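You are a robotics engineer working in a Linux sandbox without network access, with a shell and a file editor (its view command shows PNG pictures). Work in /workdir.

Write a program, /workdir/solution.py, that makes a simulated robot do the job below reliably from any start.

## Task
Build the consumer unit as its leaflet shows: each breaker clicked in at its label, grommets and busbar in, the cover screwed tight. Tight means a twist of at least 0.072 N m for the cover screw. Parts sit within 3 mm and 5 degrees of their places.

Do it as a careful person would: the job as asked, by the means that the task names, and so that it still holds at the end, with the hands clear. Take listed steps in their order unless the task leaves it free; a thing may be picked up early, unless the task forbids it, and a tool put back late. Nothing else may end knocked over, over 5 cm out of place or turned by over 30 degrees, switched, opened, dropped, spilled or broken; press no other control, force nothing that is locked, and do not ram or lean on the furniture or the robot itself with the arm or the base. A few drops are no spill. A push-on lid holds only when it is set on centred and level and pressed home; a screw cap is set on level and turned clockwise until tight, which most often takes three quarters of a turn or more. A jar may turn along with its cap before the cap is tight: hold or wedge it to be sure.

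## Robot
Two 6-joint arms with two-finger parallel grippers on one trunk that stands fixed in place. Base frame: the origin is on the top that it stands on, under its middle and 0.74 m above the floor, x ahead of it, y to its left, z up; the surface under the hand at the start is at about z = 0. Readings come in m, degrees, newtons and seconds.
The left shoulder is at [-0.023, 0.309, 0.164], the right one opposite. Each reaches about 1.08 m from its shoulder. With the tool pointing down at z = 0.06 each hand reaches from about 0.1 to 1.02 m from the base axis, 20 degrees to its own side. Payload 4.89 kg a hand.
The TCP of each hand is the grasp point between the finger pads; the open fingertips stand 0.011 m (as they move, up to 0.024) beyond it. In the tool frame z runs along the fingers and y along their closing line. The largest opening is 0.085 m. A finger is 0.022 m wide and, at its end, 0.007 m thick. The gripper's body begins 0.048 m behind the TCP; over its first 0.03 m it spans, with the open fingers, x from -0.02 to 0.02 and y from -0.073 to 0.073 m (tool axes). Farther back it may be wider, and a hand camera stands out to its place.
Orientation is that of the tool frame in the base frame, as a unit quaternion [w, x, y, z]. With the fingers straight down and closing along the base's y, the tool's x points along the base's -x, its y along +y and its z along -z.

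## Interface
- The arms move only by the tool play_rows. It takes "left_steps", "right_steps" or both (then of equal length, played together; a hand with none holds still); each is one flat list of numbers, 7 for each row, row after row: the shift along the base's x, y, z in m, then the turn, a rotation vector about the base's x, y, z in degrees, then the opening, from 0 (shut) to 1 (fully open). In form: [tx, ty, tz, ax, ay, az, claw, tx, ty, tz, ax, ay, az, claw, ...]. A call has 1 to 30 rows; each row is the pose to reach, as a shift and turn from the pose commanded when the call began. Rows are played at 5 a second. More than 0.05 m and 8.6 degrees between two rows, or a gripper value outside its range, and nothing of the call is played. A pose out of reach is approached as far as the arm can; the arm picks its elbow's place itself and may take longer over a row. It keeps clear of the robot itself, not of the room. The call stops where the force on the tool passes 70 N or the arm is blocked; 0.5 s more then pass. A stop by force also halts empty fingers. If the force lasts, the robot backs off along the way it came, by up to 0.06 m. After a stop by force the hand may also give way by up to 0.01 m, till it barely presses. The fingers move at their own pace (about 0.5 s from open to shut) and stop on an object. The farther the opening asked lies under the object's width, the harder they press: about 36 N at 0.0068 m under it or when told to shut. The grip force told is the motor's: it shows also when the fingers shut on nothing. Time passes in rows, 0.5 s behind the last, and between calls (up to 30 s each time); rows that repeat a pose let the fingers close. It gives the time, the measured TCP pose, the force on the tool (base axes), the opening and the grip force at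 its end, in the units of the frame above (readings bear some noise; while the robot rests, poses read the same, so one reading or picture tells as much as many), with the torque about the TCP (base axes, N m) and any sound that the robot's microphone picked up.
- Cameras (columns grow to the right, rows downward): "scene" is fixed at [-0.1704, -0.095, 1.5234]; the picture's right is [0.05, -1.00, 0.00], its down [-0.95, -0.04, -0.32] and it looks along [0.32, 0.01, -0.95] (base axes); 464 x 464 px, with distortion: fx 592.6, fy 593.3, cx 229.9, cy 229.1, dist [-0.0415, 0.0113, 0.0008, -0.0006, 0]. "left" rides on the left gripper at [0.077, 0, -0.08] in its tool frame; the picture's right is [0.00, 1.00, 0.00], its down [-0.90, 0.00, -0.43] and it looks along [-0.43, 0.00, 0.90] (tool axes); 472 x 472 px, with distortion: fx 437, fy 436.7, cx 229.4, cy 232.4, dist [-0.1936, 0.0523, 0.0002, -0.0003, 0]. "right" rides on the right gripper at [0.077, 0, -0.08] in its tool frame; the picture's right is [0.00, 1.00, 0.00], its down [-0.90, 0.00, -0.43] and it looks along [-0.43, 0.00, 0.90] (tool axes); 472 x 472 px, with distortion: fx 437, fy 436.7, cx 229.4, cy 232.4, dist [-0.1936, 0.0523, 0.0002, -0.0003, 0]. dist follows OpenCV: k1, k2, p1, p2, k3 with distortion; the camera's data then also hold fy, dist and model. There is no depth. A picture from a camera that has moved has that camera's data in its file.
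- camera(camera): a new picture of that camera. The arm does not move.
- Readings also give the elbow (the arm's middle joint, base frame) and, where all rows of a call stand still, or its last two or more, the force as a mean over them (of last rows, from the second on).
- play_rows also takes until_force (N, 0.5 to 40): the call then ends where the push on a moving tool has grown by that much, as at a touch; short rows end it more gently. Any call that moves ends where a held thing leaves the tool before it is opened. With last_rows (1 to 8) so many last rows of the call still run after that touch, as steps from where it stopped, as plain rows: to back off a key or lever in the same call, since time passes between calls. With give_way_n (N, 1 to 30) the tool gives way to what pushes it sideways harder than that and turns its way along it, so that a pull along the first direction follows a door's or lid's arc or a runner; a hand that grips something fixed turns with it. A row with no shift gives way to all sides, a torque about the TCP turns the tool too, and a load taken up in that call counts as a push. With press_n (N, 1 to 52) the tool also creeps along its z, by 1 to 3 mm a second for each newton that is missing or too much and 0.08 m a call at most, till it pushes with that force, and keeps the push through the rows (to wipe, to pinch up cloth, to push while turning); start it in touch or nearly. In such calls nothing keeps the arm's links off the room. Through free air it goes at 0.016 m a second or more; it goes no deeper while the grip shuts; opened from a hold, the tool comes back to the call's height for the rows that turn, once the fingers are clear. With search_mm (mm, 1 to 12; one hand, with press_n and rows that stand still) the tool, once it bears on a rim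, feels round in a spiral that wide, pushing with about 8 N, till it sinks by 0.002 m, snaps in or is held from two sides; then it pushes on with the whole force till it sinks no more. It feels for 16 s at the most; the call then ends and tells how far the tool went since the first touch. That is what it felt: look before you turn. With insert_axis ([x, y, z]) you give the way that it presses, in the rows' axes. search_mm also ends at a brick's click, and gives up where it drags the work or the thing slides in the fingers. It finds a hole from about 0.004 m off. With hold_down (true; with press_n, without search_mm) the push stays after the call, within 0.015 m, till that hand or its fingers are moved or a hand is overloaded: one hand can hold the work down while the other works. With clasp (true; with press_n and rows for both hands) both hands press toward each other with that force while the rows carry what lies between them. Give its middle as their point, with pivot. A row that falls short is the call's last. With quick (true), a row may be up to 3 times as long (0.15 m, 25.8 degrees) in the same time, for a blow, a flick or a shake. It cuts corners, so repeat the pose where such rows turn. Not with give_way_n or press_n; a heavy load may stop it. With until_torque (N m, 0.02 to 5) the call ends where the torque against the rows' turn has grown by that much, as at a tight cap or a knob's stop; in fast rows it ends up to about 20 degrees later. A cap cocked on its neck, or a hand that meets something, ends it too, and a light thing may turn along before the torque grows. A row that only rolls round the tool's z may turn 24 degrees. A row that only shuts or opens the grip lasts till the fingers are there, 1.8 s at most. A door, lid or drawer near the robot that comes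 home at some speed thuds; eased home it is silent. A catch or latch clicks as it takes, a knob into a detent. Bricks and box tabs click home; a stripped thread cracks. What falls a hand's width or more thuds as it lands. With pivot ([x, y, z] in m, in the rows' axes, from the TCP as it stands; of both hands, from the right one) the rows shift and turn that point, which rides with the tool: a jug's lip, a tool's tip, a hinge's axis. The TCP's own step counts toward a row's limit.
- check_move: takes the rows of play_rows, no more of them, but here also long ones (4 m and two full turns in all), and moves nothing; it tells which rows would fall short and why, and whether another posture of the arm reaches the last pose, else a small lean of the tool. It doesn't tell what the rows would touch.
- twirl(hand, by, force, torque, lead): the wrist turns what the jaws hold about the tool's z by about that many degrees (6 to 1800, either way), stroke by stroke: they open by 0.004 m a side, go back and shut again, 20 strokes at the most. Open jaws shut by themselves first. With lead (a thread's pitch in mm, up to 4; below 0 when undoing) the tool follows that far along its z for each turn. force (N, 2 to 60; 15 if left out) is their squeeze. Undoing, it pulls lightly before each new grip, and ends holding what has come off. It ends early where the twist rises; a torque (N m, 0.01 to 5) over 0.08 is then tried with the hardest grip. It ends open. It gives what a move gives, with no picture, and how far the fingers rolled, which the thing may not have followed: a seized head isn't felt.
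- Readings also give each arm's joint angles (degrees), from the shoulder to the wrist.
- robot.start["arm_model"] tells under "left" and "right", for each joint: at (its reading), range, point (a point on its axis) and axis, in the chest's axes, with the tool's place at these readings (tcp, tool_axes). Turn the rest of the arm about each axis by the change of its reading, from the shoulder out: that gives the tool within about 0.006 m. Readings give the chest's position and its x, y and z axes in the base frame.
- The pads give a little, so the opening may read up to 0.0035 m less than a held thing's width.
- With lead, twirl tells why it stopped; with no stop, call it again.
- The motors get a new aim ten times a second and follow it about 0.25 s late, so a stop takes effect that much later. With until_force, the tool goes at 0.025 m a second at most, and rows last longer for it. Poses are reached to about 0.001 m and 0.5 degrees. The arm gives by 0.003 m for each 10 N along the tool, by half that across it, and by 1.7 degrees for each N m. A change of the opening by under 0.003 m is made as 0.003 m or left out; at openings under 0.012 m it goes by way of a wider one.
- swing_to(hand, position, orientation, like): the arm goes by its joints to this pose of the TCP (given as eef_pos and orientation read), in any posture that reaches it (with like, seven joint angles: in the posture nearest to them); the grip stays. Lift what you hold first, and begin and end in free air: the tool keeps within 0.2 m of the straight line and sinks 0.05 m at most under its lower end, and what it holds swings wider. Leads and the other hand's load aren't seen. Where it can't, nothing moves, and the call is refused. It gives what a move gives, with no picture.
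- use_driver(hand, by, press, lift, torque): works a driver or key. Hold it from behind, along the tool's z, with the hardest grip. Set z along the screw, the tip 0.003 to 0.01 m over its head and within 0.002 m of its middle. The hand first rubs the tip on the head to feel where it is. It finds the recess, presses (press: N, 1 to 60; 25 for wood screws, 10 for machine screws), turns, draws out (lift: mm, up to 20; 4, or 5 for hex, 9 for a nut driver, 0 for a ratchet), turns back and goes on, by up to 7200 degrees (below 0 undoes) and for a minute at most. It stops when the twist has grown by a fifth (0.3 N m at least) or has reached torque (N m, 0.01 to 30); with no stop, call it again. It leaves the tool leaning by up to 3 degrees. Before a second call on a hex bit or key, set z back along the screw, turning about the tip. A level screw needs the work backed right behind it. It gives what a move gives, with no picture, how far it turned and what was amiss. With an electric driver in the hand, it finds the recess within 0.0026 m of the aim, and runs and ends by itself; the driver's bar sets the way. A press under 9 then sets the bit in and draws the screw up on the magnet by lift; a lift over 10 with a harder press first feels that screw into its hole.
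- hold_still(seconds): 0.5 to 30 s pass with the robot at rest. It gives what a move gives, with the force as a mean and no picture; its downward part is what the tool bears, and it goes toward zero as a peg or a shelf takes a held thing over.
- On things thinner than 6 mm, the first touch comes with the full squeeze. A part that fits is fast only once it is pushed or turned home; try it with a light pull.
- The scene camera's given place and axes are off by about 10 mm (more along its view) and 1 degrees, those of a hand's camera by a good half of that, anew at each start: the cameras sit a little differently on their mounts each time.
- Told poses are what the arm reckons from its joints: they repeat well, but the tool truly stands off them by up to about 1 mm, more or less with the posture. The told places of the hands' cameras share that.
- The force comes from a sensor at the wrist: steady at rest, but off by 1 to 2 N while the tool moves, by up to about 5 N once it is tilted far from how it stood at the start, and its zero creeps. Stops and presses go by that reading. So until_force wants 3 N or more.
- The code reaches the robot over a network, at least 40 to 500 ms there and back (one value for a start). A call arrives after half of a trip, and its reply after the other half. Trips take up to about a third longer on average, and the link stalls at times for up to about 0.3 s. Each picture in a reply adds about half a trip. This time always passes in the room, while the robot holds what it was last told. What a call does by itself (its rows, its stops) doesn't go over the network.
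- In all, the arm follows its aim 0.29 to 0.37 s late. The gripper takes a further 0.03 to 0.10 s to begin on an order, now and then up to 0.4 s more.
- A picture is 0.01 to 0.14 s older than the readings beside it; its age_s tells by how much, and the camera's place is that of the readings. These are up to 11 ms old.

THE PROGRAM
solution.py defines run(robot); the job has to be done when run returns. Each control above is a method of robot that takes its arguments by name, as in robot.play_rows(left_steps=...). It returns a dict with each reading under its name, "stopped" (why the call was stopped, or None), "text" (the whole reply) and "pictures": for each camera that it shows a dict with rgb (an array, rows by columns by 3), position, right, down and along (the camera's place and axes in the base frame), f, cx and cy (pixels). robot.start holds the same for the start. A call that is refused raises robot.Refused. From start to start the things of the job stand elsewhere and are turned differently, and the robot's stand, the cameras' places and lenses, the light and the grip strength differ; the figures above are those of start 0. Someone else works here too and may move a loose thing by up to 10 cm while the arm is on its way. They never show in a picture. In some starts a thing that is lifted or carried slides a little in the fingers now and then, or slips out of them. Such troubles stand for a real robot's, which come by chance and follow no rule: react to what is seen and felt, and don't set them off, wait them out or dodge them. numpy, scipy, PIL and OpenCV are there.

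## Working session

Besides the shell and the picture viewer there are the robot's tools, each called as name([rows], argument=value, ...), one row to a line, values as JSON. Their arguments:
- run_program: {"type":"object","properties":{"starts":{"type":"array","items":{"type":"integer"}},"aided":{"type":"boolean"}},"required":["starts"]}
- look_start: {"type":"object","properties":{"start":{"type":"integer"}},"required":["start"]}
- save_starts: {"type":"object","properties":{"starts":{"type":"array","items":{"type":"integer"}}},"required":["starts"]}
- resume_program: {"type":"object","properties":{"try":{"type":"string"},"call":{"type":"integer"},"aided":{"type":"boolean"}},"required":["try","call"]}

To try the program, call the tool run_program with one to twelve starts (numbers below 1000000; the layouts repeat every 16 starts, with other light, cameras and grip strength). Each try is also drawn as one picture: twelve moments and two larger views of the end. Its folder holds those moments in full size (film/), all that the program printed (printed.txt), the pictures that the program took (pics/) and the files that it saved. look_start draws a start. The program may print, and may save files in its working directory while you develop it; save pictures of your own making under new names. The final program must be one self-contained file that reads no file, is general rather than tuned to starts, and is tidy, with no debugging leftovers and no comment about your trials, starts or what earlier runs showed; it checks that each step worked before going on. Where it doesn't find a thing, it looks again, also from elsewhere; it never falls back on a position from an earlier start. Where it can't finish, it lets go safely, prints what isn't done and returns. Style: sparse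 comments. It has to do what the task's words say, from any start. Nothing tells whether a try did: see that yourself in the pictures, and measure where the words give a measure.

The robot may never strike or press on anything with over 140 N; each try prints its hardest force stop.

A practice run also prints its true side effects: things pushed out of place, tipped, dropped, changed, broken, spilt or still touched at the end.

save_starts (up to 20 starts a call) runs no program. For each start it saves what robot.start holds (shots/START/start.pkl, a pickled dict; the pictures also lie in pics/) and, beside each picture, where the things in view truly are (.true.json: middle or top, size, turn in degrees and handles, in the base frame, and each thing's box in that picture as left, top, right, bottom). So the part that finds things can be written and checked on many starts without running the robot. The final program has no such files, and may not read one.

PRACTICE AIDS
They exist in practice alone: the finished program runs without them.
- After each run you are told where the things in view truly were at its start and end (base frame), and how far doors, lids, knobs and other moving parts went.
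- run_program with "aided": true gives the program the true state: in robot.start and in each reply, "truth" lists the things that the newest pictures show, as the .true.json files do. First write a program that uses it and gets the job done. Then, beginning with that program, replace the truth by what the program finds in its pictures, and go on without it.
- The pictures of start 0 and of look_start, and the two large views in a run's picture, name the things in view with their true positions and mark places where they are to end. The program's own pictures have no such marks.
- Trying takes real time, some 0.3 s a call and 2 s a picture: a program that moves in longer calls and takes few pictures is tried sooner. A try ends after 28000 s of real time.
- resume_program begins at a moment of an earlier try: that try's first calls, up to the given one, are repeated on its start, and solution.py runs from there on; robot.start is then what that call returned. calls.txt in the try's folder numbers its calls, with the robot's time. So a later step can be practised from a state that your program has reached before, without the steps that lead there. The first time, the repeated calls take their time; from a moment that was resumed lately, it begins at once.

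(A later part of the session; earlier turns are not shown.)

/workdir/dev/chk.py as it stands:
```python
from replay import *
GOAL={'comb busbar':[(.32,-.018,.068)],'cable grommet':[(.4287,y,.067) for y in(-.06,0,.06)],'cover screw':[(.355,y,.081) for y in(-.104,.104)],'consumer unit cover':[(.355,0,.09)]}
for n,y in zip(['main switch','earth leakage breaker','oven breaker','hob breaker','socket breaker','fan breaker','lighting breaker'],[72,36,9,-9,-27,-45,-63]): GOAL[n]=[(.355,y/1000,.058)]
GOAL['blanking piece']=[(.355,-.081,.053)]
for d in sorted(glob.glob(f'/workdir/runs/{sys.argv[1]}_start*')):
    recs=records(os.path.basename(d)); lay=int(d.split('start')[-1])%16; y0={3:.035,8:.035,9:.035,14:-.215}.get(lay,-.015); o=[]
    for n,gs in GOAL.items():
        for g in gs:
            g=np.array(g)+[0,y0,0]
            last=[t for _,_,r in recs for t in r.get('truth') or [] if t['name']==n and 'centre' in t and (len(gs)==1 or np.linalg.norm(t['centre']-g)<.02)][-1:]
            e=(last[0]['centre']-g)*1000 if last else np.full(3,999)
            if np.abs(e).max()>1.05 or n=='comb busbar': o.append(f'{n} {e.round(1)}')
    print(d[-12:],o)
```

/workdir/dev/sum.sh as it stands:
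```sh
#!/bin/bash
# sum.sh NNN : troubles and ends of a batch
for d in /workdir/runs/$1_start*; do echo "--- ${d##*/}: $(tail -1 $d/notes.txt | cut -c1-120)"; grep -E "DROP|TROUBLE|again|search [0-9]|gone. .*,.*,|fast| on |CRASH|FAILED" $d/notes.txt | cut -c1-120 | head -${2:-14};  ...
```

run_program(starts=[161,162,163,164,165,166,167,168], aided=true)

```text
start 161: the program ran to its end; ended at 1556 s after 531 calls; force stops 0; side effects: none; picture: runs/059_start161/film.png
truly, at the start (base frame, m): comb busbar middle [0.121, -0.15, 0.014], turned -179.0 degrees; cable grommet middle [0.179, 0.254, 0.015], turned 123.0 degrees; cable grommet middle [0.244, 0.178, 0.015], turned -133.0 degrees; cable grommet middle [0.115, 0.008, 0.015], turned -24.0 degrees; consumer unit cover middle [0.375, 0.305, 0.013], turned -81.0 degrees; main switch middle [0.234, -0.488, 0.018], turned -167.0 degrees; earth leakage breaker middle [0.133, -0.244, 0.018], turned -26.0 degrees; oven breaker middle [0.25, -0.308, 0.041], turned -95.0 degrees; hob breaker middle [0.348, -0.188, 0.041], turned -95.0 degrees; socket breaker middle [0.386, -0.424, 0.041], turned -72.0 degrees; fan breaker middle [0.251, -0.236, 0.041], turned -92.0 degrees; lighting breaker middle [0.38, -0.294, 0.041], turned -63.0 degrees; blanking piece middle [0.26, -0.388, 0.036], turned -67.0 degrees; cover screw middle [0.254, 0.265, 0.003], turned 82.0 degrees; electric cross screwdriver middle [0.482, -0.302, 0.159], turned -85.0 degrees; way bar (green end pushed in: it drives in; red: o middle [0.478, -0.302, 0.108], slid to 0.005 (shut -0.005, open 0.005)
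truly, at the end (base frame, m): cable grommet middle [0.429, -0.075, 0.067], turned -90.0 degrees; cable grommet middle [0.429, 0.046, 0.067], turned -90.0 degrees; cable grommet middle [0.429, -0.015, 0.067], turned -90.0 degrees; consumer unit cover middle [0.355, -0.015, 0.09], turned -90.0 degrees; main switch middle [0.355, 0.057, 0.058], turned -90.0 degrees; earth leakage breaker middle [0.355, 0.021, 0.058], turned -90.0 degrees; oven breaker middle [0.355, -0.006, 0.058], turned -90.0 degrees; hob breaker middle [0.355, -0.024, 0.058], turned -90.0 degrees; socket breaker middle [0.355, -0.042, 0.058], turned -90.0 degrees; fan breaker middle [0.355, -0.06, 0.058], turned -90.0 degrees; lighting breaker middle [0.355, -0.078, 0.058], turned -90.0 degrees; blanking piece middle [0.355, -0.096, 0.053], turned 90.0 degrees; cover screw middle [0.355, 0.089, 0.081], turned -16.0 degrees; cover screw middle [0.355, -0.119, 0.081], turned 160.0 degrees
truly, parts that move: way bar (green end pushed in: it drives in; red: o slides from -5 (shut) to 5 (open) mm: 5 at the start, 5 to 5 on the way, 5 at the end; electric cross screwdriver shaft turns from 0 (shut) to 360 (open) degrees: 0 at the start, 0 to 0 on the way, 0 at the end

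start 162: the program ran to its end; ended at 1764 s after 578 calls; force stops 0; side effects: none; picture: runs/059_start162/film.png
truly, at the start (base frame, m): comb busbar middle [0.132, 0.036, 0.014], turned 50.0 degrees; cable grommet middle [0.149, 0.242, 0.015], turned -23.0 degrees; cable grommet middle [0.21, 0.16, 0.023], turned -90.0 degrees; cable grommet middle [0.21, 0.1, 0.023], turned -90.0 degrees; consumer unit cover middle [0.361, 0.274, 0.013], turned -97.0 degrees; main switch middle [0.02, -0.166, 0.018], turned 127.0 degrees; earth leakage breaker middle [0.189, -0.136, 0.018], turned 76.0 degrees; oven breaker middle [0.223, -0.306, 0.041], turned -87.0 degrees; hob breaker middle [0.383, -0.212, 0.041], turned -89.0 degrees; socket breaker middle [0.376, -0.358, 0.041], turned -86.0 degrees; fan breaker middle [0.261, -0.24, 0.041], turned -82.0 degrees; lighting breaker middle [0.381, -0.29, 0.041], turned -66.0 degrees; blanking piece middle [0.146, -0.256, 0.036], turned -80.0 degrees; electric cross screwdriver middle [0.504, -0.285, 0.159], turned -108.0 degrees; way bar (green end pushed in: it drives in; red: o middle [0.5, -0.283, 0.108], slid to 0.005 (shut -0.005, open 0.005); electric cross screwdriver shaft middle [0.505, -0.285, 0.055], turned to 0.0 degrees (shut 0.0, open 360.0)
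truly, at the end (base frame, m): cable grommet middle [0.429, -0.075, 0.067], turned -90.0 degrees; cable grommet middle [0.429, -0.015, 0.067], turned -90.0 degrees; cable grommet middle [0.429, 0.045, 0.067], turned -90.0 degrees; consumer unit cover middle [0.355, -0.015, 0.09], turned -90.0 degrees; main switch middle [0.355, 0.057, 0.058], turned -90.0 degrees; earth leakage breaker middle [0.355, 0.021, 0.058], turned -90.0 degrees; oven breaker middle [0.355, -0.006, 0.058], turned -90.0 degrees; hob breaker middle [0.355, -0.024, 0.058], turned -90.0 degrees; socket breaker middle [0.355, -0.042, 0.058], turned -90.0 degrees; fan breaker middle [0.355, -0.06, 0.058], turned -90.0 degrees; lighting breaker middle [0.355, -0.077, 0.058], turned -90.0 degrees; blanking piece middle [0.355, -0.096, 0.053], turned 90.0 degrees; cover screw middle [0.355, 0.089, 0.081], turned -39.0 degrees; cover screw middle [0.355, -0.119, 0.081], turned 130.0 degrees
truly, parts that move: way bar (green end pushed in: it drives in; red: o slides from -5 (shut) to 5 (open) mm: 5 at the start, 5 to 5 on the way, 5 at the end; electric cross screwdriver shaft turns from 0 (shut) to 360 (open) degrees: 0 at the start, 0 to 0 on the way, 0 at the end

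start 163: the program ran to its end; ended at 1856 s after 676 calls; force stops 0; side effects: none; picture: runs/059_start163/film.png
truly, at the start (base frame, m): comb busbar middle [0.106, 0.051, 0.014], turned 134.0 degrees; cable grommet middle [0.262, 0.238, 0.015], turned 82.0 degrees; cable grommet middle [0.102, 0.137, 0.015], turned -57.0 degrees; cable grommet middle [0.246, 0.083, 0.015], turned 167.0 degrees; consumer unit cover middle [0.362, 0.369, 0.013], turned -89.0 degrees; main switch middle [0.228, -0.435, 0.018], turned -102.0 degrees; earth leakage breaker middle [0.135, -0.06, 0.018], turned 73.0 degrees; oven breaker middle [0.2, -0.149, 0.041], turned -107.0 degrees; hob breaker middle [0.369, -0.144, 0.041], turned -95.0 degrees; socket breaker middle [0.413, -0.27, 0.041], turned -114.0 degrees; fan breaker middle [0.229, -0.235, 0.041], turned -69.0 degrees; lighting breaker middle [0.332, -0.192, 0.041], turned -98.0 degrees; blanking piece middle [0.348, -0.353, 0.036], turned -69.0 degrees; consumer unit leaflet middle [0.593, 0.1, 0.133], turned -95.0 degrees; electric cross screwdriver middle [0.532, -0.26, 0.159], turned -65.0 degrees; way bar (green end pushed in: it drives in; red: o middle [0.528, -0.262, 0.108], slid to 0.005 (shut -0.005, open 0.005)
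truly, at the end (base frame, m): consumer unit cover middle [0.355, 0.035, 0.09], turned -90.0 degrees; main switch middle [0.355, 0.107, 0.058], turned -90.0 degrees; earth leakage breaker middle [0.355, 0.071, 0.058], turned -90.0 degrees; oven breaker middle [0.355, 0.044, 0.058], turned -90.0 degrees; hob breaker middle [0.355, 0.026, 0.058], turned -90.0 degrees; socket breaker middle [0.355, 0.008, 0.058], turned -90.0 degrees; fan breaker middle [0.355, -0.01, 0.058], turned -90.0 degrees; lighting breaker middle [0.355, -0.028, 0.058], turned -90.0 degrees; cover screw middle [0.355, -0.069, 0.081], turned 152.0 degrees
truly, parts that move: way bar (green end pushed in: it drives in; red: o slides from -5 (shut) to 5 (open) mm: 5 at the start, 5 to 5 on the way, 5 at the end; electric cross screwdriver shaft turns from 0 (shut) to 360 (open) degrees: 0 at the start, 0 to 0 on the way, 0 at the end

start 164: the program ran to its end; ended at 1662 s after 543 calls; force stops 0; side effects: none; picture: runs/059_start164/film.png
truly, at the start (base frame, m): comb busbar middle [0.161, -0.038, 0.014], turned -83.0 degrees; cable grommet middle [0.145, 0.254, 0.015], turned 129.0 degrees; cable grommet middle [0.094, 0.112, 0.015], turned 75.0 degrees; cable grommet middle [0.098, 0.013, 0.015], turned -172.0 degrees; consumer unit cover middle [0.35, 0.3, 0.013], turned -106.0 degrees; main switch middle [0.347, -0.442, 0.018], turned -132.0 degrees; earth leakage breaker middle [0.092, -0.128, 0.018], turned 18.0 degrees; oven breaker middle [0.21, -0.208, 0.041], turned -71.0 degrees; hob breaker middle [0.44, -0.195, 0.041], turned -103.0 degrees; socket breaker middle [0.366, -0.362, 0.041], turned -111.0 degrees; fan breaker middle [0.219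, -0.307, 0.041], turned -93.0 degrees; lighting breaker middle [0.336, -0.225, 0.041], turned -94.0 degrees; blanking piece middle [0.227, -0.392, 0.036], turned -123.0 degrees; cover screw middle [0.193, 0.358, 0.004], turned 67.0 degrees; cover screw middle [0.129, 0.213, 0.003], turned 109.0 degrees; electric cross screwdriver middle [0.502, -0.294, 0.159], turned -80.0 degrees
truly, at the end (base frame, m): cable grommet middle [0.429, -0.074, 0.067], turned 90.0 degrees; cable grommet middle [0.429, 0.045, 0.067], turned 90.0 degrees; cable grommet middle [0.429, -0.015, 0.067], turned -90.0 degrees; consumer unit cover middle [0.355, -0.015, 0.09], turned -90.0 degrees; main switch middle [0.355, 0.057, 0.058], turned -90.0 degrees; earth leakage breaker middle [0.355, 0.021, 0.058], turned -90.0 degrees; oven breaker middle [0.355, -0.006, 0.058], turned -90.0 degrees; hob breaker middle [0.355, -0.024, 0.058], turned -90.0 degrees; socket breaker middle [0.355, -0.042, 0.058], turned -90.0 degrees; fan breaker middle [0.355, -0.06, 0.058], turned -90.0 degrees; lighting breaker middle [0.355, -0.078, 0.058], turned -90.0 degrees; blanking piece middle [0.355, -0.096, 0.053], turned 90.0 degrees; cover screw middle [0.355, 0.089, 0.081], turned -3.0 degrees; cover screw middle [0.355, -0.119, 0.081], turned 169.0 degrees
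truly, parts that move: way bar (green end pushed in: it drives in; red: o slides from -5 (shut) to 5 (open) mm: 5 at the start, 5 to 5 on the way, 5 at the end

start 165: the program ran to its end; ended at 1472 s after 500 calls; force stops 0; side effects: none; picture: runs/059_start165/film.png
truly, at the start (base frame, m): comb busbar middle [0.128, -0.077, 0.014], turned 109.0 degrees; cable grommet middle [0.129, 0.079, 0.015], turned 105.0 degrees; cable grommet middle [0.261, 0.14, 0.015], turned 22.0 degrees; cable grommet middle [0.178, 0.1, 0.015], turned -120.0 degrees; main switch middle [0.446, -0.407, 0.018], turned 55.0 degrees; earth leakage breaker middle [0.159, -0.204, 0.018], turned -20.0 degrees; oven breaker middle [0.321, -0.326, 0.041], turned -88.0 degrees; hob breaker middle [0.285, -0.198, 0.041], turned -77.0 degrees; socket breaker middle [0.286, -0.407, 0.041], turned -103.0 degrees; fan breaker middle [0.256, -0.252, 0.041], turned -80.0 degrees; lighting breaker middle [0.415, -0.193, 0.041], turned -108.0 degrees; blanking piece middle [0.19, -0.322, 0.036], turned -114.0 degrees; electric cross screwdriver middle [0.522, -0.266, 0.159], turned -94.0 degrees; consumer unit leaflet middle [0.57, 0.082, 0.133], turned -88.0 degrees; way bar (green end pushed in: it drives in; red: o middle [0.518, -0.266, 0.108], slid to 0.005 (shut -0.005, open 0.005); tool block middle [0.523, -0.266, 0.035], turned -94.0 degrees
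truly, at the end (base frame, m): cable grommet middle [0.429, -0.015, 0.067], turned 90.0 degrees; cable grommet middle [0.429, 0.045, 0.067], turned 90.0 degrees; cable grommet middle [0.429, -0.075, 0.067], turned 90.0 degrees; consumer unit cover middle [0.355, -0.015, 0.09], turned -90.0 degrees; main switch middle [0.355, 0.057, 0.058], turned -90.0 degrees; earth leakage breaker middle [0.355, 0.021, 0.058], turned -90.0 degrees; oven breaker middle [0.355, -0.006, 0.058], turned -90.0 degrees; hob breaker middle [0.355, -0.024, 0.058], turned -90.0 degrees; socket breaker middle [0.355, -0.042, 0.058], turned -90.0 degrees; fan breaker middle [0.355, -0.06, 0.058], turned -90.0 degrees; lighting breaker middle [0.355, -0.078, 0.058], turned -90.0 degrees; blanking piece middle [0.355, -0.096, 0.053], turned 90.0 degrees; cover screw middle [0.355, 0.089, 0.081], turned -38.0 degrees
truly, parts that move: way bar (green end pushed in: it drives in; red: o slides from -5 (shut) to 5 (open) mm: 5 at the start, 5 to 5 on the way, 5 at the end; electric cross screwdriver shaft turns from 0 (shut) to 360 (open) degrees: 0 at the start, 0 to 0 on the way, 0 at the end

start 166: the program ran to its end; ended at 1503 s after 510 calls; force stops 0; side effects: none; picture: runs/059_start166/film.png
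truly, at the start (base frame, m): comb busbar middle [0.12, -0.012, 0.014], turned 89.0 degrees; cable grommet middle [0.142, 0.229, 0.015], turned 0.0 degrees; cable grommet middle [0.327, 0.149, 0.015], turned 155.0 degrees; cable grommet middle [0.174, 0.061, 0.015], turned -52.0 degrees; consumer unit cover middle [0.36, 0.301, 0.013], turned 86.0 degrees; main switch middle [0.508, -0.409, 0.018], turned -46.0 degrees; earth leakage breaker middle [0.117, -0.177, 0.018], turned 95.0 degrees; oven breaker middle [0.377, -0.308, 0.041], turned -97.0 degrees; hob breaker middle [0.366, -0.209, 0.041], turned -107.0 degrees; socket breaker middle [0.379, -0.36, 0.041], turned -96.0 degrees; fan breaker middle [0.175, -0.275, 0.041], turned -84.0 degrees; lighting breaker middle [0.259, -0.211, 0.041], turned -85.0 degrees; blanking piece middle [0.255, -0.369, 0.036], turned -103.0 degrees; consumer unit leaflet middle [0.613, 0.033, 0.133], turned -93.0 degrees; electric cross screwdriver middle [0.531, -0.278, 0.159], turned -89.0 degrees; way bar (green end pushed in: it drives in; red: o middle [0.526, -0.278, 0.108], slid to 0.005 (shut -0.005, open 0.005)
truly, at the end (base frame, m): cable grommet middle [0.429, -0.074, 0.067], turned 90.0 degrees; cable grommet middle [0.429, -0.015, 0.067], turned 90.0 degrees; cable grommet middle [0.429, 0.045, 0.067], turned -90.0 degrees; consumer unit cover middle [0.355, -0.015, 0.09], turned -90.0 degrees; main switch middle [0.355, 0.057, 0.058], turned -90.0 degrees; earth leakage breaker middle [0.355, 0.021, 0.058], turned -90.0 degrees; oven breaker middle [0.355, -0.006, 0.058], turned -90.0 degrees; hob breaker middle [0.355, -0.024, 0.058], turned -90.0 degrees; socket breaker middle [0.355, -0.042, 0.058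], turned -90.0 degrees; fan breaker middle [0.355, -0.06, 0.058], turned -90.0 degrees; lighting breaker middle [0.355, -0.078, 0.058], turned -90.0 degrees; blanking piece middle [0.355, -0.096, 0.053], turned 90.0 degrees; cover screw middle [0.355, 0.089, 0.081], turned -5.0 degrees
truly, parts that move: way bar (green end pushed in: it drives in; red: o slides from -5 (shut) to 5 (open) mm: 5 at the start, 5 to 5 on the way, 5 at the end; electric cross screwdriver shaft turns from 0 (shut) to 360 (open) degrees: 0 at the start, 0 to 0 on the way, 0 at the end

start 167: the program ran to its end; ended at 1413 s after 518 calls; force stops 0; side effects: none; picture: runs/059_start167/film.png
truly, at the start (base frame, m): comb busbar middle [0.136, 0.058, 0.014], turned 91.0 degrees; cable grommet middle [0.105, 0.225, 0.015], turned -38.0 degrees; cable grommet middle [0.097, 0.134, 0.015], turned -11.0 degrees; cable grommet middle [0.174, 0.071, 0.015], turned 156.0 degrees; consumer unit cover middle [0.37, 0.322, 0.013], turned 15.0 degrees; main switch middle [0.443, -0.439, 0.018], turned 93.0 degrees; earth leakage breaker middle [0.192, -0.18, 0.018], turned -128.0 degrees; oven breaker middle [0.281, -0.316, 0.041], turned -68.0 degrees; hob breaker middle [0.351, -0.183, 0.041], turned -98.0 degrees; socket breaker middle [0.337, -0.416, 0.041], turned -97.0 degrees; fan breaker middle [0.176, -0.283, 0.041], turned -100.0 degrees; lighting breaker middle [0.348, -0.244, 0.041], turned -94.0 degrees; blanking piece middle [0.306, -0.369, 0.036], turned -91.0 degrees; consumer unit leaflet middle [0.614, 0.015, 0.133], turned -90.0 degrees; electric cross screwdriver middle [0.482, -0.281, 0.159], turned -107.0 degrees; tool block middle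 [0.483, -0.281, 0.035], turned -107.0 degrees
truly, at the end (base frame, m): consumer unit cover middle [0.355, -0.015, 0.09], turned -90.0 degrees; main switch middle [0.355, 0.057, 0.058], turned -90.0 degrees; earth leakage breaker middle [0.355, 0.021, 0.058], turned -90.0 degrees; oven breaker middle [0.355, -0.006, 0.058], turned -90.0 degrees; hob breaker middle [0.355, -0.024, 0.058], turned -90.0 degrees; socket breaker middle [0.355, -0.042, 0.058], turned -90.0 degrees; fan breaker middle [0.355, -0.06, 0.058], turned -90.0 degrees; lighting breaker middle [0.355, -0.078, 0.058], turned -90.0 degrees; blanking piece middle [0.355, -0.096, 0.053], turned -90.0 degrees; cover screw middle [0.355, -0.119, 0.081], turned 129.0 degrees
truly, parts that move: way bar (green end pushed in: it drives in; red: o slides from -5 (shut) to 5 (open) mm: 5 at the start, 5 to 5 on the way, 5 at the end; electric cross screwdriver shaft turns from 0 (shut) to 360 (open) degrees: 0 at the start, 0 to 0 on the way, 0 at the end

start 168: the program ran to its end; ended at 489 s after 172 calls; force stops 0; side effects: none; picture: runs/059_start168/film.png
truly, at the start (base frame, m): comb busbar middle [0.142, 0.056, 0.005], turned -109.0 degrees; cable grommet middle [0.034, 0.186, 0.015], turned -106.0 degrees; cable grommet middle [0.067, 0.109, 0.015], turned 120.0 degrees; cable grommet middle [0.139, 0.123, 0.015], turned -154.0 degrees; consumer unit cover middle [0.376, 0.305, 0.013], turned -92.0 degrees; main switch middle [0.214, -0.086, 0.018], turned -108.0 degrees; earth leakage breaker middle [0.208, -0.171, 0.018], turned 128.0 degrees; oven breaker middle [0.203, -0.263, 0.041], turned -91.0 degrees; hob breaker middle [0.411, -0.154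, 0.041], turned -85.0 degrees; socket breaker middle [0.294, -0.364, 0.041], turned -66.0 degrees; fan breaker middle [0.233, -0.223, 0.041], turned -98.0 degrees; lighting breaker middle [0.389, -0.23, 0.041], turned -78.0 degrees; electric cross screwdriver middle [0.515, -0.219, 0.159], turned -91.0 degrees; consumer unit leaflet middle [0.603, 0.146, 0.133], turned -95.0 degrees; way bar (green end pushed in: it drives in; red: o middle [0.51, -0.219, 0.108], slid to 0.005 (shut -0.005, open 0.005); tool block middle [0.516, -0.219, 0.035], turned -91.0 degrees
truly, at the end (base frame, m): comb busbar middle [0.142, 0.056, 0.005], turned -109.0 degrees; cable grommet middle [0.348, 0.059, 0.038], turned -93.0 degrees; cable grommet middle [0.429, 0.096, 0.067], turned 90.0 degrees; cable grommet middle [0.139, 0.123, 0.015], turned -154.0 degrees; consumer unit cover middle [0.376, 0.305, 0.013], turned -92.0 degrees; main switch middle [0.214, -0.086, 0.018], turned -108.0 degrees; earth leakage breaker middle [0.208, -0.171, 0.018], turned 128.0 degrees; oven breaker middle [0.203, -0.263, 0.041], turned -91.0 degrees; hob breaker middle [0.411, -0.154, 0.041], turned -85.0 degrees; socket breaker middle [0.294, -0.364, 0.041], turned -66.0 degrees; fan breaker middle [0.233, -0.223, 0.041], turned -98.0 degrees; lighting breaker middle [0.389, -0.23, 0.041], turned -78.0 degrees; blanking piece middle [0.18, -0.316, 0.036], turned -85.0 degrees; cover screw middle [0.175, 0.241, 0.004], turned 69.0 degrees
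truly, parts that move: way bar (green end pushed in: it drives in; red: o slides from -5 (shut) to 5 (open) mm: 5 at the start, 5 to 5 on the way, 5 at the end; electric cross screwdriver shaft turns from 0 (shut) to 360 (open) degrees: 0 at the start, 0 to 0 on the way, 0 at the end
FAILED grommet 2 can't find the grommet
```

```bash
cd /workdir; dev/sum.sh 059 10; python3 dev/chk.py 059 2>&1 | tail -12; wc -l /tmp/ms0.txt; grep -hE "NONE|LOOP|Error" /tmp/ms?.txt; pkill -f t_mcs; grep -n "== 2" runs/059_start168/notes.txt | cut -c1-50; sed -n '/== 2/,$p' runs/059_start168/notes.txt | cut -c1-260 | head -70
```

```text
--- 059_start161: 529 == DONE 1549 1256 198 369
126 TROUBLE something is in the way of the main switch
133 search 3 [] [0.27, -0.46, 0.02] [1.0, -0.0, -0.0]
--- 059_start162: 576 == DONE 1756 1290 177 373
112 TROUBLE the main switch slipped
118 gone? blanking piece [0.28, 0.33, 0.24, 0.0]
118 search 3 [] [0.06, -0.26, 0.02] [1.0, -0.0, -0.0]
154 search 3 [] [0.26, -0.42, 0.02] [-1.0, 0.0, -0.01]
305 TROUBLE the lighting breaker slipped
318 search 3 [] [0.39, -0.27, 0.04] [0.0, 0.0, 1.0]
405 TROUBLE the screw has moved
421 search 3 [] [0.1, 0.3, 0.0] [-0.98, 0.0, 0.18]
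436 TROUBLE the screw slipped
450 search 3 [] [0.16, 0.18, 0.0] [-0.98, 0.0, 0.18]
--- 059_start163: 674 == DONE 1849 1517 280 378
136 search 3 [] [0.15, -0.23, 0.04] [0.0, -0.0, 1.0]
143 TROUBLE the main switch slipped
150 gone? oven breaker [0.21, 0.2, 0.25, 0.0]
150 search 3 ['main switch'] [0.26, -0.18, 0.04] [0.0, -0.01, 1.0]
156 search 6 [] [0.26, -0.18, 0.04] [0.0, 0.8, -0.6]
175 search 3 [] [0.12, -0.2, 0.04] [-0.0, 1.0, 0.0]
210 TROUBLE the earth leakage breaker has moved
217 search 3 [] [0.1, -0.01, 0.02] [1.0, 0.0, -0.0]
277 TROUBLE the oven breaker slipped
283 search 3 [] [0.18, -0.13, 0.01] [1.0, -0.0, -0.01]
--- 059_start164: 541 == DONE 1654 1268 193 368
170 TROUBLE the earth leakage breaker has moved
177 search 3 [] [0.11, -0.05, 0.02] [1.0, 0.0, -0.02]
324 TROUBLE the blanking piece slipped
330 search 3 [] [0.33, -0.27, 0.04] [-0.0, 0.0, 1.0]
--- 059_start165: 498 == DONE 1464 1120 145 379
--- 059_start166: 508 == DONE 1496 1183 162 376
--- 059_start167: 516 == DONE 1405 1080 150 381
435 search 14 [] [0.2, 0.39, 0.0] [-0.98, 0.0, 0.18]
--- 059_start168: 170 == FAILED grommet 2 can't find the grommet
80 TROUBLE the grommet slipped
86 search 3 [] [0.52, -0.16, 0.01] [-0.02, -0.95, 0.31]
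92 TROUBLE the grommet has moved
100 search 3 ['grommet'] [0.51, -0.07, 0.0] [0.0, 1.0, 0.0]
107 search 6 ['grommet'] [0.31, -0.34, 0.02] [-1.0, 0.0, -0.0]
113 search 9 ['grommet'] [0.31, -0.34, 0.02] [-1.0, 0.01, -0.01]
143 search 14 ['grommet'] [0.03, 0.06, 0.0] [-0.0, 1.0, 0.0]
170 search 26 ['grommet'] [-0.01, 0.06, 0.0] [-0.0, 1.0, -0.0]
170 == FAILED grommet 2 can't find the grommet
059_start161 ['comb busbar [1. 1. 0.]']
059_start162 ['comb busbar [0. 0. 0.]']
059_start163 ['comb busbar [ 0. -1.  0.]']
059_start164 ['comb busbar [0. 0. 0.]']
059_start165 ['comb busbar [0. 1. 0.]']
059_start166 ['comb busbar [0. 0. 0.]']
059_start167 ['comb busbar [ 0. -1.  0.]']
059_start168 ['comb busbar [-178.   39.  -63.]', 'cable grommet [999 999 999]', 'cable grommet [999 999 999]', 'cover screw [999 999 999]', 'cover screw [999 999 999]', 'consumer unit cover [ 21. 270. -77.]', 'main switch [-141. -193.  -40.]', 'earth leakage breaker [-147. -242.  -40.]', 'oven breaker [-152. -307.  -17.]', 'hob breaker [  56. -180.  -17.]', 'socket breaker [ -61. -372.  -17.]', 'fan breaker [-122. -213.  -17.]', 'lighting breaker [  34. -202.  -17.]', 'blanking piece [-175. -270.  -17.]']
185 /tmp/ms0.txt
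144 055_start144 [0.226, 0.49, 0.003] foreign 13 :NONE 2 s
23:70 == 2 grommet 2 166 321
70 == 2 grommet 2 166 321
70 plan grommet right True 0.35 1.0
74 locate grommet 0.73 [1.18, -0.36, -0.04] 0.33 
77 locate grommet 0.71 [-0.04, -0.29, -0.11] 0.26 
77 down [0.5, 0.65, 0.14] 0.46
78 gap 0.0087 0.009
80 TROUBLE the grommet slipped
86 gone? cover [0]
86 gone? holder [0]
86 gone? block [0]
86 gone? driver [0]
86 gone? blanking piece [0]
86 gone? socket breaker [0]
86 gone? lighting breaker [0]
86 gone? oven breaker [0]
86 gone? fan breaker [0]
86 gone? main switch [0]
86 gone? earth leakage breaker [0]
86 gone? grommet [0]
86 gone? busbar [0]
86    best
86    best
86    best
86    best
86    best
86    best
86    best (('grommet', 'busbar'), np.float64(0.59), [0.518, -0.155, 0.006])
86 search 3 [] [0.52, -0.16, 0.01] [-0.02, -0.95, 0.31]
86 plan grommet left False 10.8 1.0
89 locate grommet 0.48 [-0.36, 0.48, -0.01] 1.21 
92 locate grommet 0.28 [1.49, 1.02, 0.03] 2.95 
92 TROUBLE the grommet has moved
100 gone? cover [0]
100 gone? rack [0]
100 gone? holder [0]
100 gone? blanking piece [0]
100 gone? socket breaker [0]
100 gone? oven breaker [0]
100 gone? fan breaker [0]
100 gone? main switch [0]
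100 gone? grommet [0]
100 gone? busbar [0]
100    best
100    best
100    best
100    best
100    best
100    best
100    best (('grommet', 'busbar'), np.float64(0.11), [0.51, -0.073, 0.004])
100 search 3 ['grommet'] [0.51, -0.07, 0.0] [0.0, 1.0, 0.0]
107 gone? cover [0]
107 gone? rack [0]
107 gone? holder [0]
107 gone? blanking piece [0]
107 gone? oven breaker [0]
107 gone? fan breaker [0]
107 gone? grommet [0]
107 gone? busbar [0]
107    best
107    best
107    best
107    best
107    best
107    best
107    best (('grommet', 'busbar'), np.float64(0.42), [0.31, -0.337, 0.017])
107 search 6 ['grommet'] [0.31, -0.34, 0.02] [-1.0, 0.0, -0.0]
113 gone? cover [0]
113 gone? rack [0]
113 gone? holder [0]
113 gone? oven breaker [0]
```

```bash
cd /workdir; cat /tmp/mont.py | head -20; sed -n '78,88p' runs/059_start168/log.txt | cut -c1-330; ls runs/059_start168/pics | tr '\n' ' ' | cut -c1-1500; cat src/e_heap.py
```

```text
import sys,cv2,numpy as np,glob
run=sys.argv[1]; ims=[]
for c in sys.argv[2].split(','):
    f=glob.glob(f'/workdir/runs/{run}/pics/{int(c):03d}_*.png')[0]
    im=cv2.imread(f); im=cv2.resize(im,(320,320),interpolation=cv2.INTER_AREA); cv2.putText(im,c,(5,20),0,.6,(0,255,255),2); ims.append(im)
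while len(ims)%5: ims.append(np.zeros_like(ims[0]))
cv2.imwrite('/workdir/v/a.png',np.vstack([np.hstack(ims[i:i+5]) for i in range(0,len(ims),5)]))
78 190.3 play_rows right 3 {} [0.0343, 0.1872, 0.0386] [-0.6, -0.5, 1.3] 0.0087 
79 195.8 play_rows right 13 {'until_force': 20} [0.0341, 0.1865, 0.1508] [-0.7, 0.1, -0.1] 0.0087 
80 198.9 play_rows right 13 {} [0.4086, -0.0005, 0.151] [-0.5, -0.5, 0.4] 0.0 heard: thud | stopped in row 12 (right hand): the held thing left the tool; the commanded pose is now the measured one
81 200.5 play_rows right 4 {} [0.4174, -0.0335, 0.2259] [-1.0, -0.2, 0.0] 0.0851 
82 200.5 camera right 0 {'camera': 'right'}    taken
83 203.4 play_rows right 9 {} [0.441, -0.0093, 0.2253] [-0.8, -0.4, 0.6] 0.0851 
84 203.4 camera right 0 {'camera': 'right'}    taken
85 208.1 play_rows right 18 {} [0.3844, -0.0249, 0.2254] [-0.5, -0.5, 0.8] 0.0851 
86 208.1 camera right 0 {'camera': 'right'}    taken
87 232.6 play_rows right 20 {} [-0.1062, -0.2494, 0.5843] [-0.5, -0.1, 0.3] 0.0851 
88 239.0 play_rows left 27 {} [0.5165, -0.1296, 0.1301] [-0.4, -0.4, 0.0] 0.0409 
000_left.json 000_left.png 000_right.json 000_right.png 000_scene.json 000_scene.png 004_left.json 004_left.png 007_left.json 007_left.png 009_left.json 009_left.png 012_left.json 012_left.png 014_left.json 014_left.png 017_left.json 017_left.png 020_left.json 020_left.png 022_left.json 022_left.png 024_left.json 024_left.png 027_left.json 027_left.png 029_left.json 029_left.png 032_left.json 032_left.png 034_left.json 034_left.png 037_left.json 037_left.png 043_right.json 043_right.png 045_right.json 045_right.png 048_right.json 048_right.png 050_right.json 050_right.png 053_right.json 053_right.png 056_right.json 056_right.png 058_right.json 058_right.png 061_right.json 061_right.png 063_right.json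 063_right.png 065_right.json 065_right.png 068_right.json 068_right.png 072_left.json 072_left.png 076_left.json 076_left.png 081_left.json 081_left.png 090_left.json 090_left.png 095_right.json 095_right.png 098_right.json 098_right.png 105_right.json 105_right.png 107_right.json 107_right.png 109_right.json 109_right.png 113_left.json 113_left.png 117_left.json 117_left.png 122_right.json 122_right.png 124_right.json 124_right.png 126_right.json 126_right.png 130_right.json 130_right.png 132_right.json 132_right.png 134_right.json 134_right.png 137_right.json 137_right.png 139_right.json 139_right.png 141_right.json 141_right.png 144_right.json 144_right.png 146_right.json 146_right.png 148_right.json 148_right.png 150_right.json 150_right.png 152_right.json 152_right.png 154_r


# ---------------------------------------------------------------- seeing a part that lies anyhow

CUBE_TURNS = Rotation.create_group("O").as_matrix()


class Lines:
    """The straight edges in a picture that aren't those of known things, as the rays to their two ends."""

    def __init__(self, view, known):
        grey = np.uint8(255 * np.clip(view.rgb.mean(2) / 255, 0, 1) ** 0.7)
        ends = cv2.createLineSegmentDetector(cv2.LSD_REFINE_STD, 1.0, 0.6, 0.5).detect(grey)[0].reshape(-1, 2, 2)
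        ends = ends[np.linalg.norm(ends[:, 0] - ends[:, 1], axis=1) > 11]
        taken = np.ascontiguousarray(~unveiled(view, view.hides + [t for t in known if t.shape is LEAFLET_BULK]), np.uint8)
        for thing in known:
            edges = Edges(thing.shape, thing.T, view, [t for t in known if t is not thing])
            for point, along in zip(edges.P, edges.along * thing.shape.step / 2) if thing.shape.step < 0.1 else ():
                cv2.polylines(taken, [np.int32(8 * view.project(carry(thing.T, [point - along, point + along])))], False, 1, 3, shift=3)
        u, v = np.clip(np.round(np.linspace(ends[:, 0], ends[:, 1], 9)), 0, view.size - 1).astype(int).T
        self.eye, self.rays = view.T[:3, 3], view.rays(ends[taken[v, u].mean(1) < 0.7].astype(float)).reshape(-1, 2, 3)
        self.normals = unit(np.cross(self.rays[:, 0], self.rays[:, 1]))
        self.ways = self.rays[:, 1] - self.rays[:, 0]

    def overlap(self, spans, k):
        """The share of each span (two points) that runs beside line k."""
        t = ((unit(spans - self.eye) - self.rays[k, :1]) * self.ways[k, None]).sum(-1) / (self.ways[k, None] ** 2).sum(-1)
        return np.ptp(np.clip(t, 0, 1), axis=1) / (np.ptp(t, axis=1) + 1e-9)

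    def support(self, spans):
        """How well the picture bears out each span."""
        miss = np.abs((spans - self.eye) @ self.normals.T).max(1)
        i, k = np.nonzero(miss < 0.003)
        best = np.zeros(len(spans))
        np.maximum.at(best, i, np.exp(-(miss[i, k] / 0.002) ** 2) * np.minimum(1.5 * self.overlap(spans[i], k), 1))
        return best


def loose_edges(views, middle, reach, known):
    """Points along the edges that several pictures agree on and no known thing has, and their directions."""
    lines, solids, found = [Lines(view, known) for view in views], Solids(known), [np.zeros((0, 6))]
    for own in lines:
        others = [other for other in lines if other is not own]
        for rays, normal in zip(own.rays, own.normals):
            spans = []
            for other in others:
                k = np.flatnonzero((np.abs(other.normals @ normal) < 0.975) & (np.abs(other.normals @ rays.T) > 0.02).all(1))
                meets = own.eye + ((other.normals[k] @ (other.eye - own.eye))[:, None] / (other.normals[k] @ rays.T))[..., None] * rays
                spans.append(meets[(np.abs(meets[..., 2] - 0.09) < 0.095).all(1) & (other.overlap(meets, k) > 0.4)])
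            spans = np.concatenate(spans)
            support = sum(other.support(spans) for other in others)
            if support.max(initial=0) > 2.1:
                a, b = spans[support.argmax()]
                points = np.linspace(a, b, 2 + int(np.linalg.norm(b - a) / 0.003))
                free = np.minimum(points[:, 2], solids.gaps(np.c_[points, np.zeros(len(points))])) > 0.003
                free &= np.linalg.norm((points - middle)[:, :2], axis=1) < reach
                found.append(np.c_[points, np.tile(unit(b - a), (len(points), 1))][free])
    return np.hsplit(np.concatenate(found), 2)


def square_frames(along, most=5):
    """Rotations whose axes many of the directions follow; the chief directions are also tried on their own."""
    along, counts = np.unique(along, axis=0, return_counts=True)
    frames, fresh, cos = [], np.ones(len(along)), np.abs(along @ along.T)
    parallel = np.exp((cos - 1) / 0.003) * counts
    for k in range(most if len(along) else 0):
        first = (parallel @ fresh).argmax()
        second = (parallel @ (0.3 + fresh) * (cos[first] < 0.12)).argmax()
        frames += [aiming(along[first], Z + 0.01 * X) @ rz(a) for a in (0, 22, 45, 68) if k < 3]
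        if cos[first, second] < 0.12:
            frames.append(aiming(along[first], along[second]))
            fresh *= 1 - 0.9 * (cos[second] > 0.99)
        fresh *= cos[first] < 0.99
    return frames


def is_borne(shape, T, known):
    """Whether a part at T rests on the table or on something known, and isn't inside it."""
    balls = moved(T, part_balls(shape))
    return abs(min(balls[:, 2].min(), Solids([t for t in known if t.shape is not LEAFLET_BULK]).gaps(balls).min())) < 0.007


def dropped(shape, T, known):
    """Where a part at T comes to rest if it falls straight down."""
    balls, solids = moved(T, part_balls(shape)), Solids(known)
    falls = np.arange(0, balls[:, 2].min(), MM)
    caught = (fall - 0.003 for fall in falls if solids.gaps(balls - [0, 0, fall, 0]).min() < -0.0025)
    return shift(z=-next(caught, balls[:, 2].min())) @ T


def fallen_poses(shape, points, along, known, views):
    """Poses at which many of the points lie on the shape's edges, and that the views bear out best."""
    def shown(T):
        edges = filter(len, (Edges(shape, T, view, known) for view in views))
        return sum(e.search(T, 5).match(T, 4)[1].sum() - 0.35 * e.weight.sum() for e in edges)

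    found = []
    for frame, cube in itertools.product(square_frames(along), CUBE_TURNS):
        R = frame @ cube
        votes = np.concatenate([((points @ R)[np.abs(along @ R[:, k]) > 0.985, None]
                                 - shape.points[np.abs(shape.tangents[:, k]) > 0.999]).reshape(-1, 3) for k in range(3)])
        cells = np.round((votes - votes.min(0)) / 0.003).astype(int)
        size = cells.max(0) + 1
        tally = np.bincount(np.ravel_multi_index(cells.T, size), minlength=size.prod()).reshape(size)
        tally = ndimage.gaussian_filter(tally.astype(np.float32), 0.6, mode="constant", truncate=2)
        for _ in range(3):
            peak = np.array(np.unravel_index(tally.argmax(), size))
            found.append((tally.max(), pose(R @ (votes.min(0) + 0.003 * peak), R)))
            tally[tuple(slice(max(k - 2, 0), k + 3) for k in peak)] = 0
    poses = []
    for _, T in sorted(found, key=lambda f: -f[0]):
        if len(poses) < 120 and is_borne(shape, T, known) and not any(alike(shape, T, other) for other in poses):
            poses.append(T)
    poses = sorted(poses, key=shown)[-12:]
    slid = [T @ pose(mm * MM * axis) for T in poses[-4:] for axis in (X, Y, Z) for mm in (-27, -18, -9, 9, 18, 27)]
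    return poses + sorted(slid, key=shown)[-3:]


def alike(shape, A, B):
    """Whether the shape fills the same room in both poses."""
    return np.linalg.norm(carry(A, shape.corners)[:, None] - carry(B, shape.corners), axis=2).min(1).max() < 0.004
```

```bash
cd /workdir; python3 - <<'E'
import cv2,numpy as np,glob
ims=[]
for c in (105,107,109,113,117,122):
    f=glob.glob(f'/workdir/runs/059_start168/pics/{c:03d}_*.png')[0]
    im=cv2.imread(f); cv2.putText(im,str(c),(5,20),0,.6,(0,255,255),2); ims.append(im)
cv2.imwrite('/workdir/v/a.png',np.vstack([np.hstack(ims[:3]),np.hstack(ims[3:])]))
E
cat src/e_find.py
```

```text
# ---------------------------------------------------------------- searching the table

CELL, BINS = 0.002, 12


def unveiled(view, things):
    """Which pixels show none of these things."""
    coarse = view.size // 4 + 1
    rays, eye = view.rays(np.indices(coarse).reshape(2, -1).T * 4.0), view.T[:3, 3]
    ground = eye + rays * (eye[2] / np.maximum(-rays[:, 2:], 0.1))
    free = in_sight(eye, ground, things).reshape(coarse)
    free = cv2.erode(free.astype(np.uint8), np.ones((3, 3), np.uint8))
    u, v = ((np.arange(n) + 2) // 4 for n in view.size)
    return free[np.ix_(u.clip(0, coarse[0] - 1), v.clip(0, coarse[1] - 1))].T > 0


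def edge_rays(view, free):
    """The picture's edge points as pairs of rays, a step apart along the edge, and their strengths."""
    gx, gy = (cv2.Sobel(view.rgb, cv2.CV_32F, *d) / 8 for d in ((1, 0), (0, 1)))
    xx, yy, xy = (gx * gx).sum(2), (gy * gy).sum(2), (gx * gy).sum(2)
    size = np.sqrt(xx + yy)
    v, u = np.nonzero((size > 1.5 * view.grain) & free)
    angle = np.arctan2(2 * xy[v, u], (xx - yy)[v, u]) / 2
    uv, normal = np.c_[u, v].astype(float), np.c_[np.cos(angle), np.sin(angle)]
    a, c = (ndimage.map_coordinates(size, (uv + s * normal).T[::-1], order=1) for s in (-1, 1))
    b = size[v, u]
    peak = (b >= a) & (b > c) & ((uv > 1) & (uv < view.size - 2)).all(1)
    uv = (uv + normal * (0.5 * (a - c) / np.where(peak, a - 2 * b + c, -1))[:, None])[peak]
    strength = (b ** 2 / (b ** 2 + (3 * view.grain) ** 2))[peak]
    return view.rays(uv), view.rays(uv + normal[peak, ::-1] * [-1, 1]), strength


def same_place(a, b, within):
    return a.shape is b.shape and np.linalg.norm(a.middle - b.middle) < within


class Survey:
    """Edges of many pictures, laid on level planes: at their own height they agree."""

    def __init__(self, views, low, high):
        self.views, self.low = views, np.array(low, float)
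        self.size = np.ceil((np.array(high) - low) / CELL).astype(int)
        self.free = [unveiled(v, v.hides) for v in views]
        self.forget([])

    def forget(self, known):
        """Leaves out the edges that these things account for."""
        self.bare = [free & unveiled(v, known) for v, free in zip(self.views, self.free)]
        self.rays, self.levels = [edge_rays(v, bare) for v, bare in zip(self.views, self.bare)], {}

    def grid(self, every, z):
        coarse = self.size // every + 1
        return np.c_[self.low + np.indices(coarse).reshape(2, -1).T * every * CELL, np.full(coarse.prod(), z)], coarse

    def spread_out(self, values, coarse, every):
        warp = np.array([[every, 0, 0], [0, every, 0]], float)
        return cv2.warpAffine(values.reshape(coarse).astype(np.float32), warp, tuple(map(int, self.size[::-1])),
                              borderMode=cv2.BORDER_REPLICATE)

    def cover(self, z):
        """How many pictures show each cell of this level."""
        (grid, coarse), count = self.grid(6, z), 0
        for view, free in zip(self.views, self.free):
            uv = view.project(grid)
            u, v = np.clip(uv, 0, view.size - 1).astype(int).T
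            count = count + (free[v, u] & ((uv > 1) & (uv < view.size - 2)).all(1))
        return self.spread_out(count, coarse, 6)

    def level(self, z):
        z = round(z / 0.003) * 0.003
        if z not in self.levels:
            total = np.zeros((*self.size, BINS), np.float32)
            for view, (a, b, strength) in zip(self.views, self.rays):
                eye = view.T[:3, 3]
                p, q = (eye[:2] + r[:, :2] * ((z - eye[2]) / np.minimum(r[:, 2], -1e-3))[:, None] for r in (a, b))
                cell = np.round((p - self.low) / CELL).astype(int)
                keep = ((cell >= 0) & (cell < self.size)).all(1) & (a[:, 2] < -0.4)
                if not keep.any():
                    continue
                bins = np.arctan2(*(q - p)[keep].T[::-1]) / np.pi * BINS
                first = cell[keep].min(0)
                i, j = (cell[keep] - first).T
                marks = np.zeros((i.max() + 1, j.max() + 1, BINS), np.float32)
                for k in (np.floor(bins), np.ceil(bins)):
                    np.maximum.at(marks, (i, j, k.astype(int) % BINS), strength[keep])
                marks = cv2.addWeighted(marks, 1 / 3, cv2.dilate(marks, np.ones((3, 3), np.uint8)), 2 / 3, 0)
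                total[first[0]:first[0] + len(marks), first[1]:first[1] + marks.shape[1]] += marks
            total = np.ascontiguousarray(total.transpose(2, 0, 1)) / (np.maximum(self.cover(z), 1) + 0.7)
            self.levels[z] = (100 * np.clip(total - cv2.blur(total.mean(0), (9, 9)), 0, 1)).astype(np.uint8)
        return self.levels[z]

    def sweep(self, shape, rest, most, span=180, taken=()):
        """The likeliest poses of a shape that rests like this, with their shares of matching edges."""
        centre = carry(rest, shape.centre) * [1, 1, 0]
        points, tangents = shape.outline(carry(inv(rest), centre + Z))
        P, along = carry(rest, points) - centre, tangents @ rest[:3, :3].T
        eyes = [carry(inv(rest), centre + rz(a) @ [0.3, 0, 1]) for a in range(45, 360, 90)]
        open_sky = sum(shape.cast(eye, points - eye)[0] > 1 - 0.8 * MM for eye in eyes)
        keep = np.flatnonzero((np.abs(along[:, 2]) < 0.9) & (open_sky >= 3) & (P[:, 2] < 0.085))
        keep = keep[np.unique(np.linspace(0, len(keep) - 1, 70).astype(int))]
        P, along = P[keep], along[keep]
        radius = np.hypot(P[:, 0], P[:, 1]).max()
        size = np.ptp(P, axis=0)
        slim = [1.1 * size[0], 0] if size[0] > 1.5 * size[1] and size[1] < 0.03 else None
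        pad, (n, m) = int(radius / CELL) + 2, self.size
        maps = {z: np.pad(self.level(z), ((0, 0), (pad, pad), (pad, pad))) for z in set(P[:, 2].round(3))}
        best, yaws = np.zeros((n, m), np.uint16), np.zeros((n, m), np.float32)
        for yaw in np.linspace(-span, span, math.ceil(2 * span / min(10, math.degrees(0.004 / radius))) + 1):
            cells = np.round((P @ rz(yaw).T)[:, :2] / CELL).astype(int) + pad
            bins = np.round((np.arctan2(along[:, 1], along[:, 0]) + math.radians(yaw)) / np.pi * BINS).astype(int)
            total = np.zeros((n, m), np.uint16)
            for z, k, (i, j) in zip(P[:, 2].round(3), bins % BINS, cells):
                total += maps[z][k, i:i + n, j:j + m]
            if slim:
                step = np.round(rz(yaw)[:2, :2] @ slim / CELL).astype(int)
                total = cv2.subtract(total, (np.roll(total, step, (0, 1)) + np.roll(total, -step, (0, 1))) // 3)
            yaws[total > best] = yaw
            best = np.maximum(best, total)
        for thing in taken:
            for piece in carry(thing.T, thing.shape.corners).reshape(-1, 8, 3):
                self.fill(best, piece, 0)
        found = []
        for _ in range(most):
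            i, j = np.unravel_index(best.argmax(), best.shape)
            place = pose([*(self.low + CELL * np.array([i, j])), 0], rz(yaws[i, j]))
            found.append((best[i, j] / 100 / len(P), place @ pose(-centre) @ rest))
            cv2.circle(best, (int(j), int(i)), 5, 0, -1)
        return found

    def pick_out(self, wanted, known, tilted, hints):
        """The things that show best, with their scores; wanted holds (name, shape, rests, how many), hints (name, pose)."""
        found, best, most = [], [], {name: count for name, _, _, count in wanted}
        for name, shape, rests, count in wanted:
            guesses = [T for rest in rests for _, T in self.sweep(shape, rest, count + 2, taken=known)]
            for T in guesses:
                T, score, seen = fit(shape, T, self.views, reaches=(5, 3, 2, 2), others=known)
                found.append((score, seen, Thing(name, shape, T)))
                hints = hints + [(name, T)] * bool(tilted and score > 0.3)
            for T in (T for hinted, T in hints if hinted is name):
                T, score, seen = fit(shape, T, self.views, TILTED if tilted else ON_TABLE, reaches=(8, 6, 4, 3, 2, 2), others=known)
                found.append(((score - 0.05 * tilted) * is_borne(shape, T, known), seen, Thing(name, shape, T)))
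        found = [(score - 0.5 * max(0, off_colour(t.shape, t.T, self.views, known) - 0.3), seen, t)
                 for score, seen, t in found if score > 0.3 and seen > 25]
        for score, seen, thing in sorted(found, key=lambda f: -f[0]):
            outdone = any(same_place(t, thing, 0.02) and s > score - 0.07 and n > 1.6 * seen for s, n, t in found)
            room = sum(t.name is thing.name for _, t in best) < most[thing.name] and not overlaps(thing, [t for _, t in best])
            if room and not outdone and not any(same_place(t, thing, 0.008) for t in known):
                best.append((score, thing))
        return best

    def specks(self, most):
        """Small, lone, glinting spots on the bare table, the plainest first."""
        grid, coarse = self.grid(1, 0.003)
        total, count = np.zeros((2, *coarse), np.float32)
        for view, bare in zip(self.views, self.bare):
            light = np.log(view.rgb.mean(2) + 8)
            busy = cv2.GaussianBlur(np.abs(light - cv2.GaussianBlur(light, (0, 0), 2.5)), (0, 0), 1.5)
            uv = view.project(grid).reshape(*coarse, 2).astype(np.float32)
            shown = cv2.remap(bare.astype(np.float32), uv, None, cv2.INTER_NEAREST)
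            total += shown * np.sqrt(cv2.remap(busy, uv, None, cv2.INTER_LINEAR))
            count += shown
        busy = (total / (count + 0.1)) ** 2
        ring = np.abs(np.hypot(*np.indices((21, 21)) - 10) - 8.5) < 1.5
        lone = cv2.GaussianBlur(busy, (0, 0), 2) - 0.6 * cv2.dilate(busy, ring.astype(np.uint8))
        lone[cv2.erode(count, np.ones((3, 3), np.uint8)) < 1] = 0
        found = []
        for _ in range(most):
            i, j = np.unravel_index(lone.argmax(), lone.shape)
            found.append((float(lone[i, j]), np.array([*(self.low + CELL * np.array([i, j])), 0.003])))
            cv2.circle(lone, (int(j), int(i)), 7, 0, -1)
        return found

    def fill(self, chart, points, value):
        cells = np.round((points[:, :2] - self.low) / CELL).astype(np.int32)[:, ::-1]
        cv2.fillConvexPoly(chart, cv2.convexHull(np.ascontiguousarray(cells)), value)

    def foreign(self, things):
        """Blocks around the coloured patches of the table that no known thing accounts for."""
        grid, coarse = self.grid(3, 0.01)
        seen, coloured = np.zeros((2, len(grid)))
        for view in self.views:
            free = view.sees(grid, things)
            if free.sum() > 100:
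                colours = np.log(view.sample(view.project(grid[free]))[:, 0] + 8)
                hues = colours[:, [0, 2]] - colours[:, [1]]
                seen[free] += 1
                coloured[free] += np.linalg.norm(hues - np.median(hues, 0), axis=1) > 0.2
        mask = (self.spread_out(coloured > 0.7 * seen, coarse, 3) > 0.5).astype(np.uint8)
        mask = cv2.morphologyEx(mask, cv2.MORPH_OPEN, np.ones((7, 7), np.uint8))
        blocks = []
        for outline in cv2.findContours(mask, cv2.RETR_EXTERNAL, cv2.CHAIN_APPROX_SIMPLE)[0]:
            middle, size, yaw = cv2.minAreaRect(np.ascontiguousarray(outline[..., ::-1]))
            a, b = np.array(size) * CELL / 2 / MM
            if min(a, b) > 16:
                shape = Shape([box("wood", a + 3, b + 3, (0, 25)), box("wood", a - 15, b - 15, (0, 85))], 1000)
                blocks.append(Thing("foreign", shape, pose([*(self.low + CELL * np.array(middle)), 0], rz(yaw))))
        return blocks


ROUGH = spread((20, 20, 10), (0.8, 0.8, 5))


def spot_box(view, around, reach, rest, span):
    """Where one picture, taken at its word, has the box. The camera may stand well off along its view."""
    fits, slid = [], copy.copy(view)
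    for off in np.array([0, -13, 13, -26, 26]) * MM:
        slid.mount = view.mount @ shift(z=off)
        guesses = Survey([slid], around[:2] - reach - 0.15, around[:2] + reach + 0.15).sweep(BASE, rest, 3, span)
        fits += [fit(BASE, pose(-off * view.T[:3, 2]) @ T @ turn(rz(a)), [view], ROUGH, reaches=(8, 6, 4, 3, 2, 2))
                 for _, T in guesses for a in (0, 180)]
        best = max(fits, key=lambda f: f[1] * f[2] ** 0.3)
        if best[1] > 0.62:
            break
    return best


def calibrate(mount, T, views):
    """Fits the box and the hand camera's true place together; mount is changed in place."""
    mount[:] = np.eye(4)
    pinned = []
    for view in views:
        place, score, _ = spot_box(view, T[:3, 3], 0.02, turn(rz(heading(T[:3, 0]))), 2)
        if score > 0.5:
            pinned.append((place, Edges(BASE, place, view).pin(place)))
    if len(pinned) < 3:
        return T, 0.0
    yaw = heading(sum(place[:3, 0] for place, _ in pinned))
    pinned = [e for place, e in pinned if place[:3, 0] @ rz(yaw)[:, 0] > 0]
    T = T0 = pose(T[:3, 3] * [1, 1, 0], rz(yaw))
    x, sigma = np.zeros(12), np.r_[spread((30, 30, 0.5), (0.2, 0.2, 10)), spread((5, 5, 9), (0.6, 0.6, 0.6))]
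    for reach in (100, 20, 4, 3, 2):
        seen = pinned if reach > 10 else [Edges(BASE, T, v).search(T, reach) for v in views]
        for width in (0.8, 0.55, 0.4):
            H, b = np.diag(sigma ** -2.0), -x / sigma ** 2
            for e in seen:
                miss, w, P, slope = e.match(T, width * reach)
                J = np.c_[twist_rows(P, slope, T[:3, 3], np.eye(3)),
                          -twist_rows(P, slope, e.view.T[:3, 3], e.view.told[:3, :3])]
                H += J.T @ (J * w[:, None])
                b += J.T @ (miss * w)
            x = x + np.linalg.solve(H, b)
            T, mount[:] = nudge(T0, x[:6], T0[:3, 3], np.eye(3)), pose(x[6:9], from_rotvec(x[9:]))
    return T, sorted(e.match(T, 1.6)[1].sum() / max(e.weight.sum(), 1) for e in seen)[1]
```

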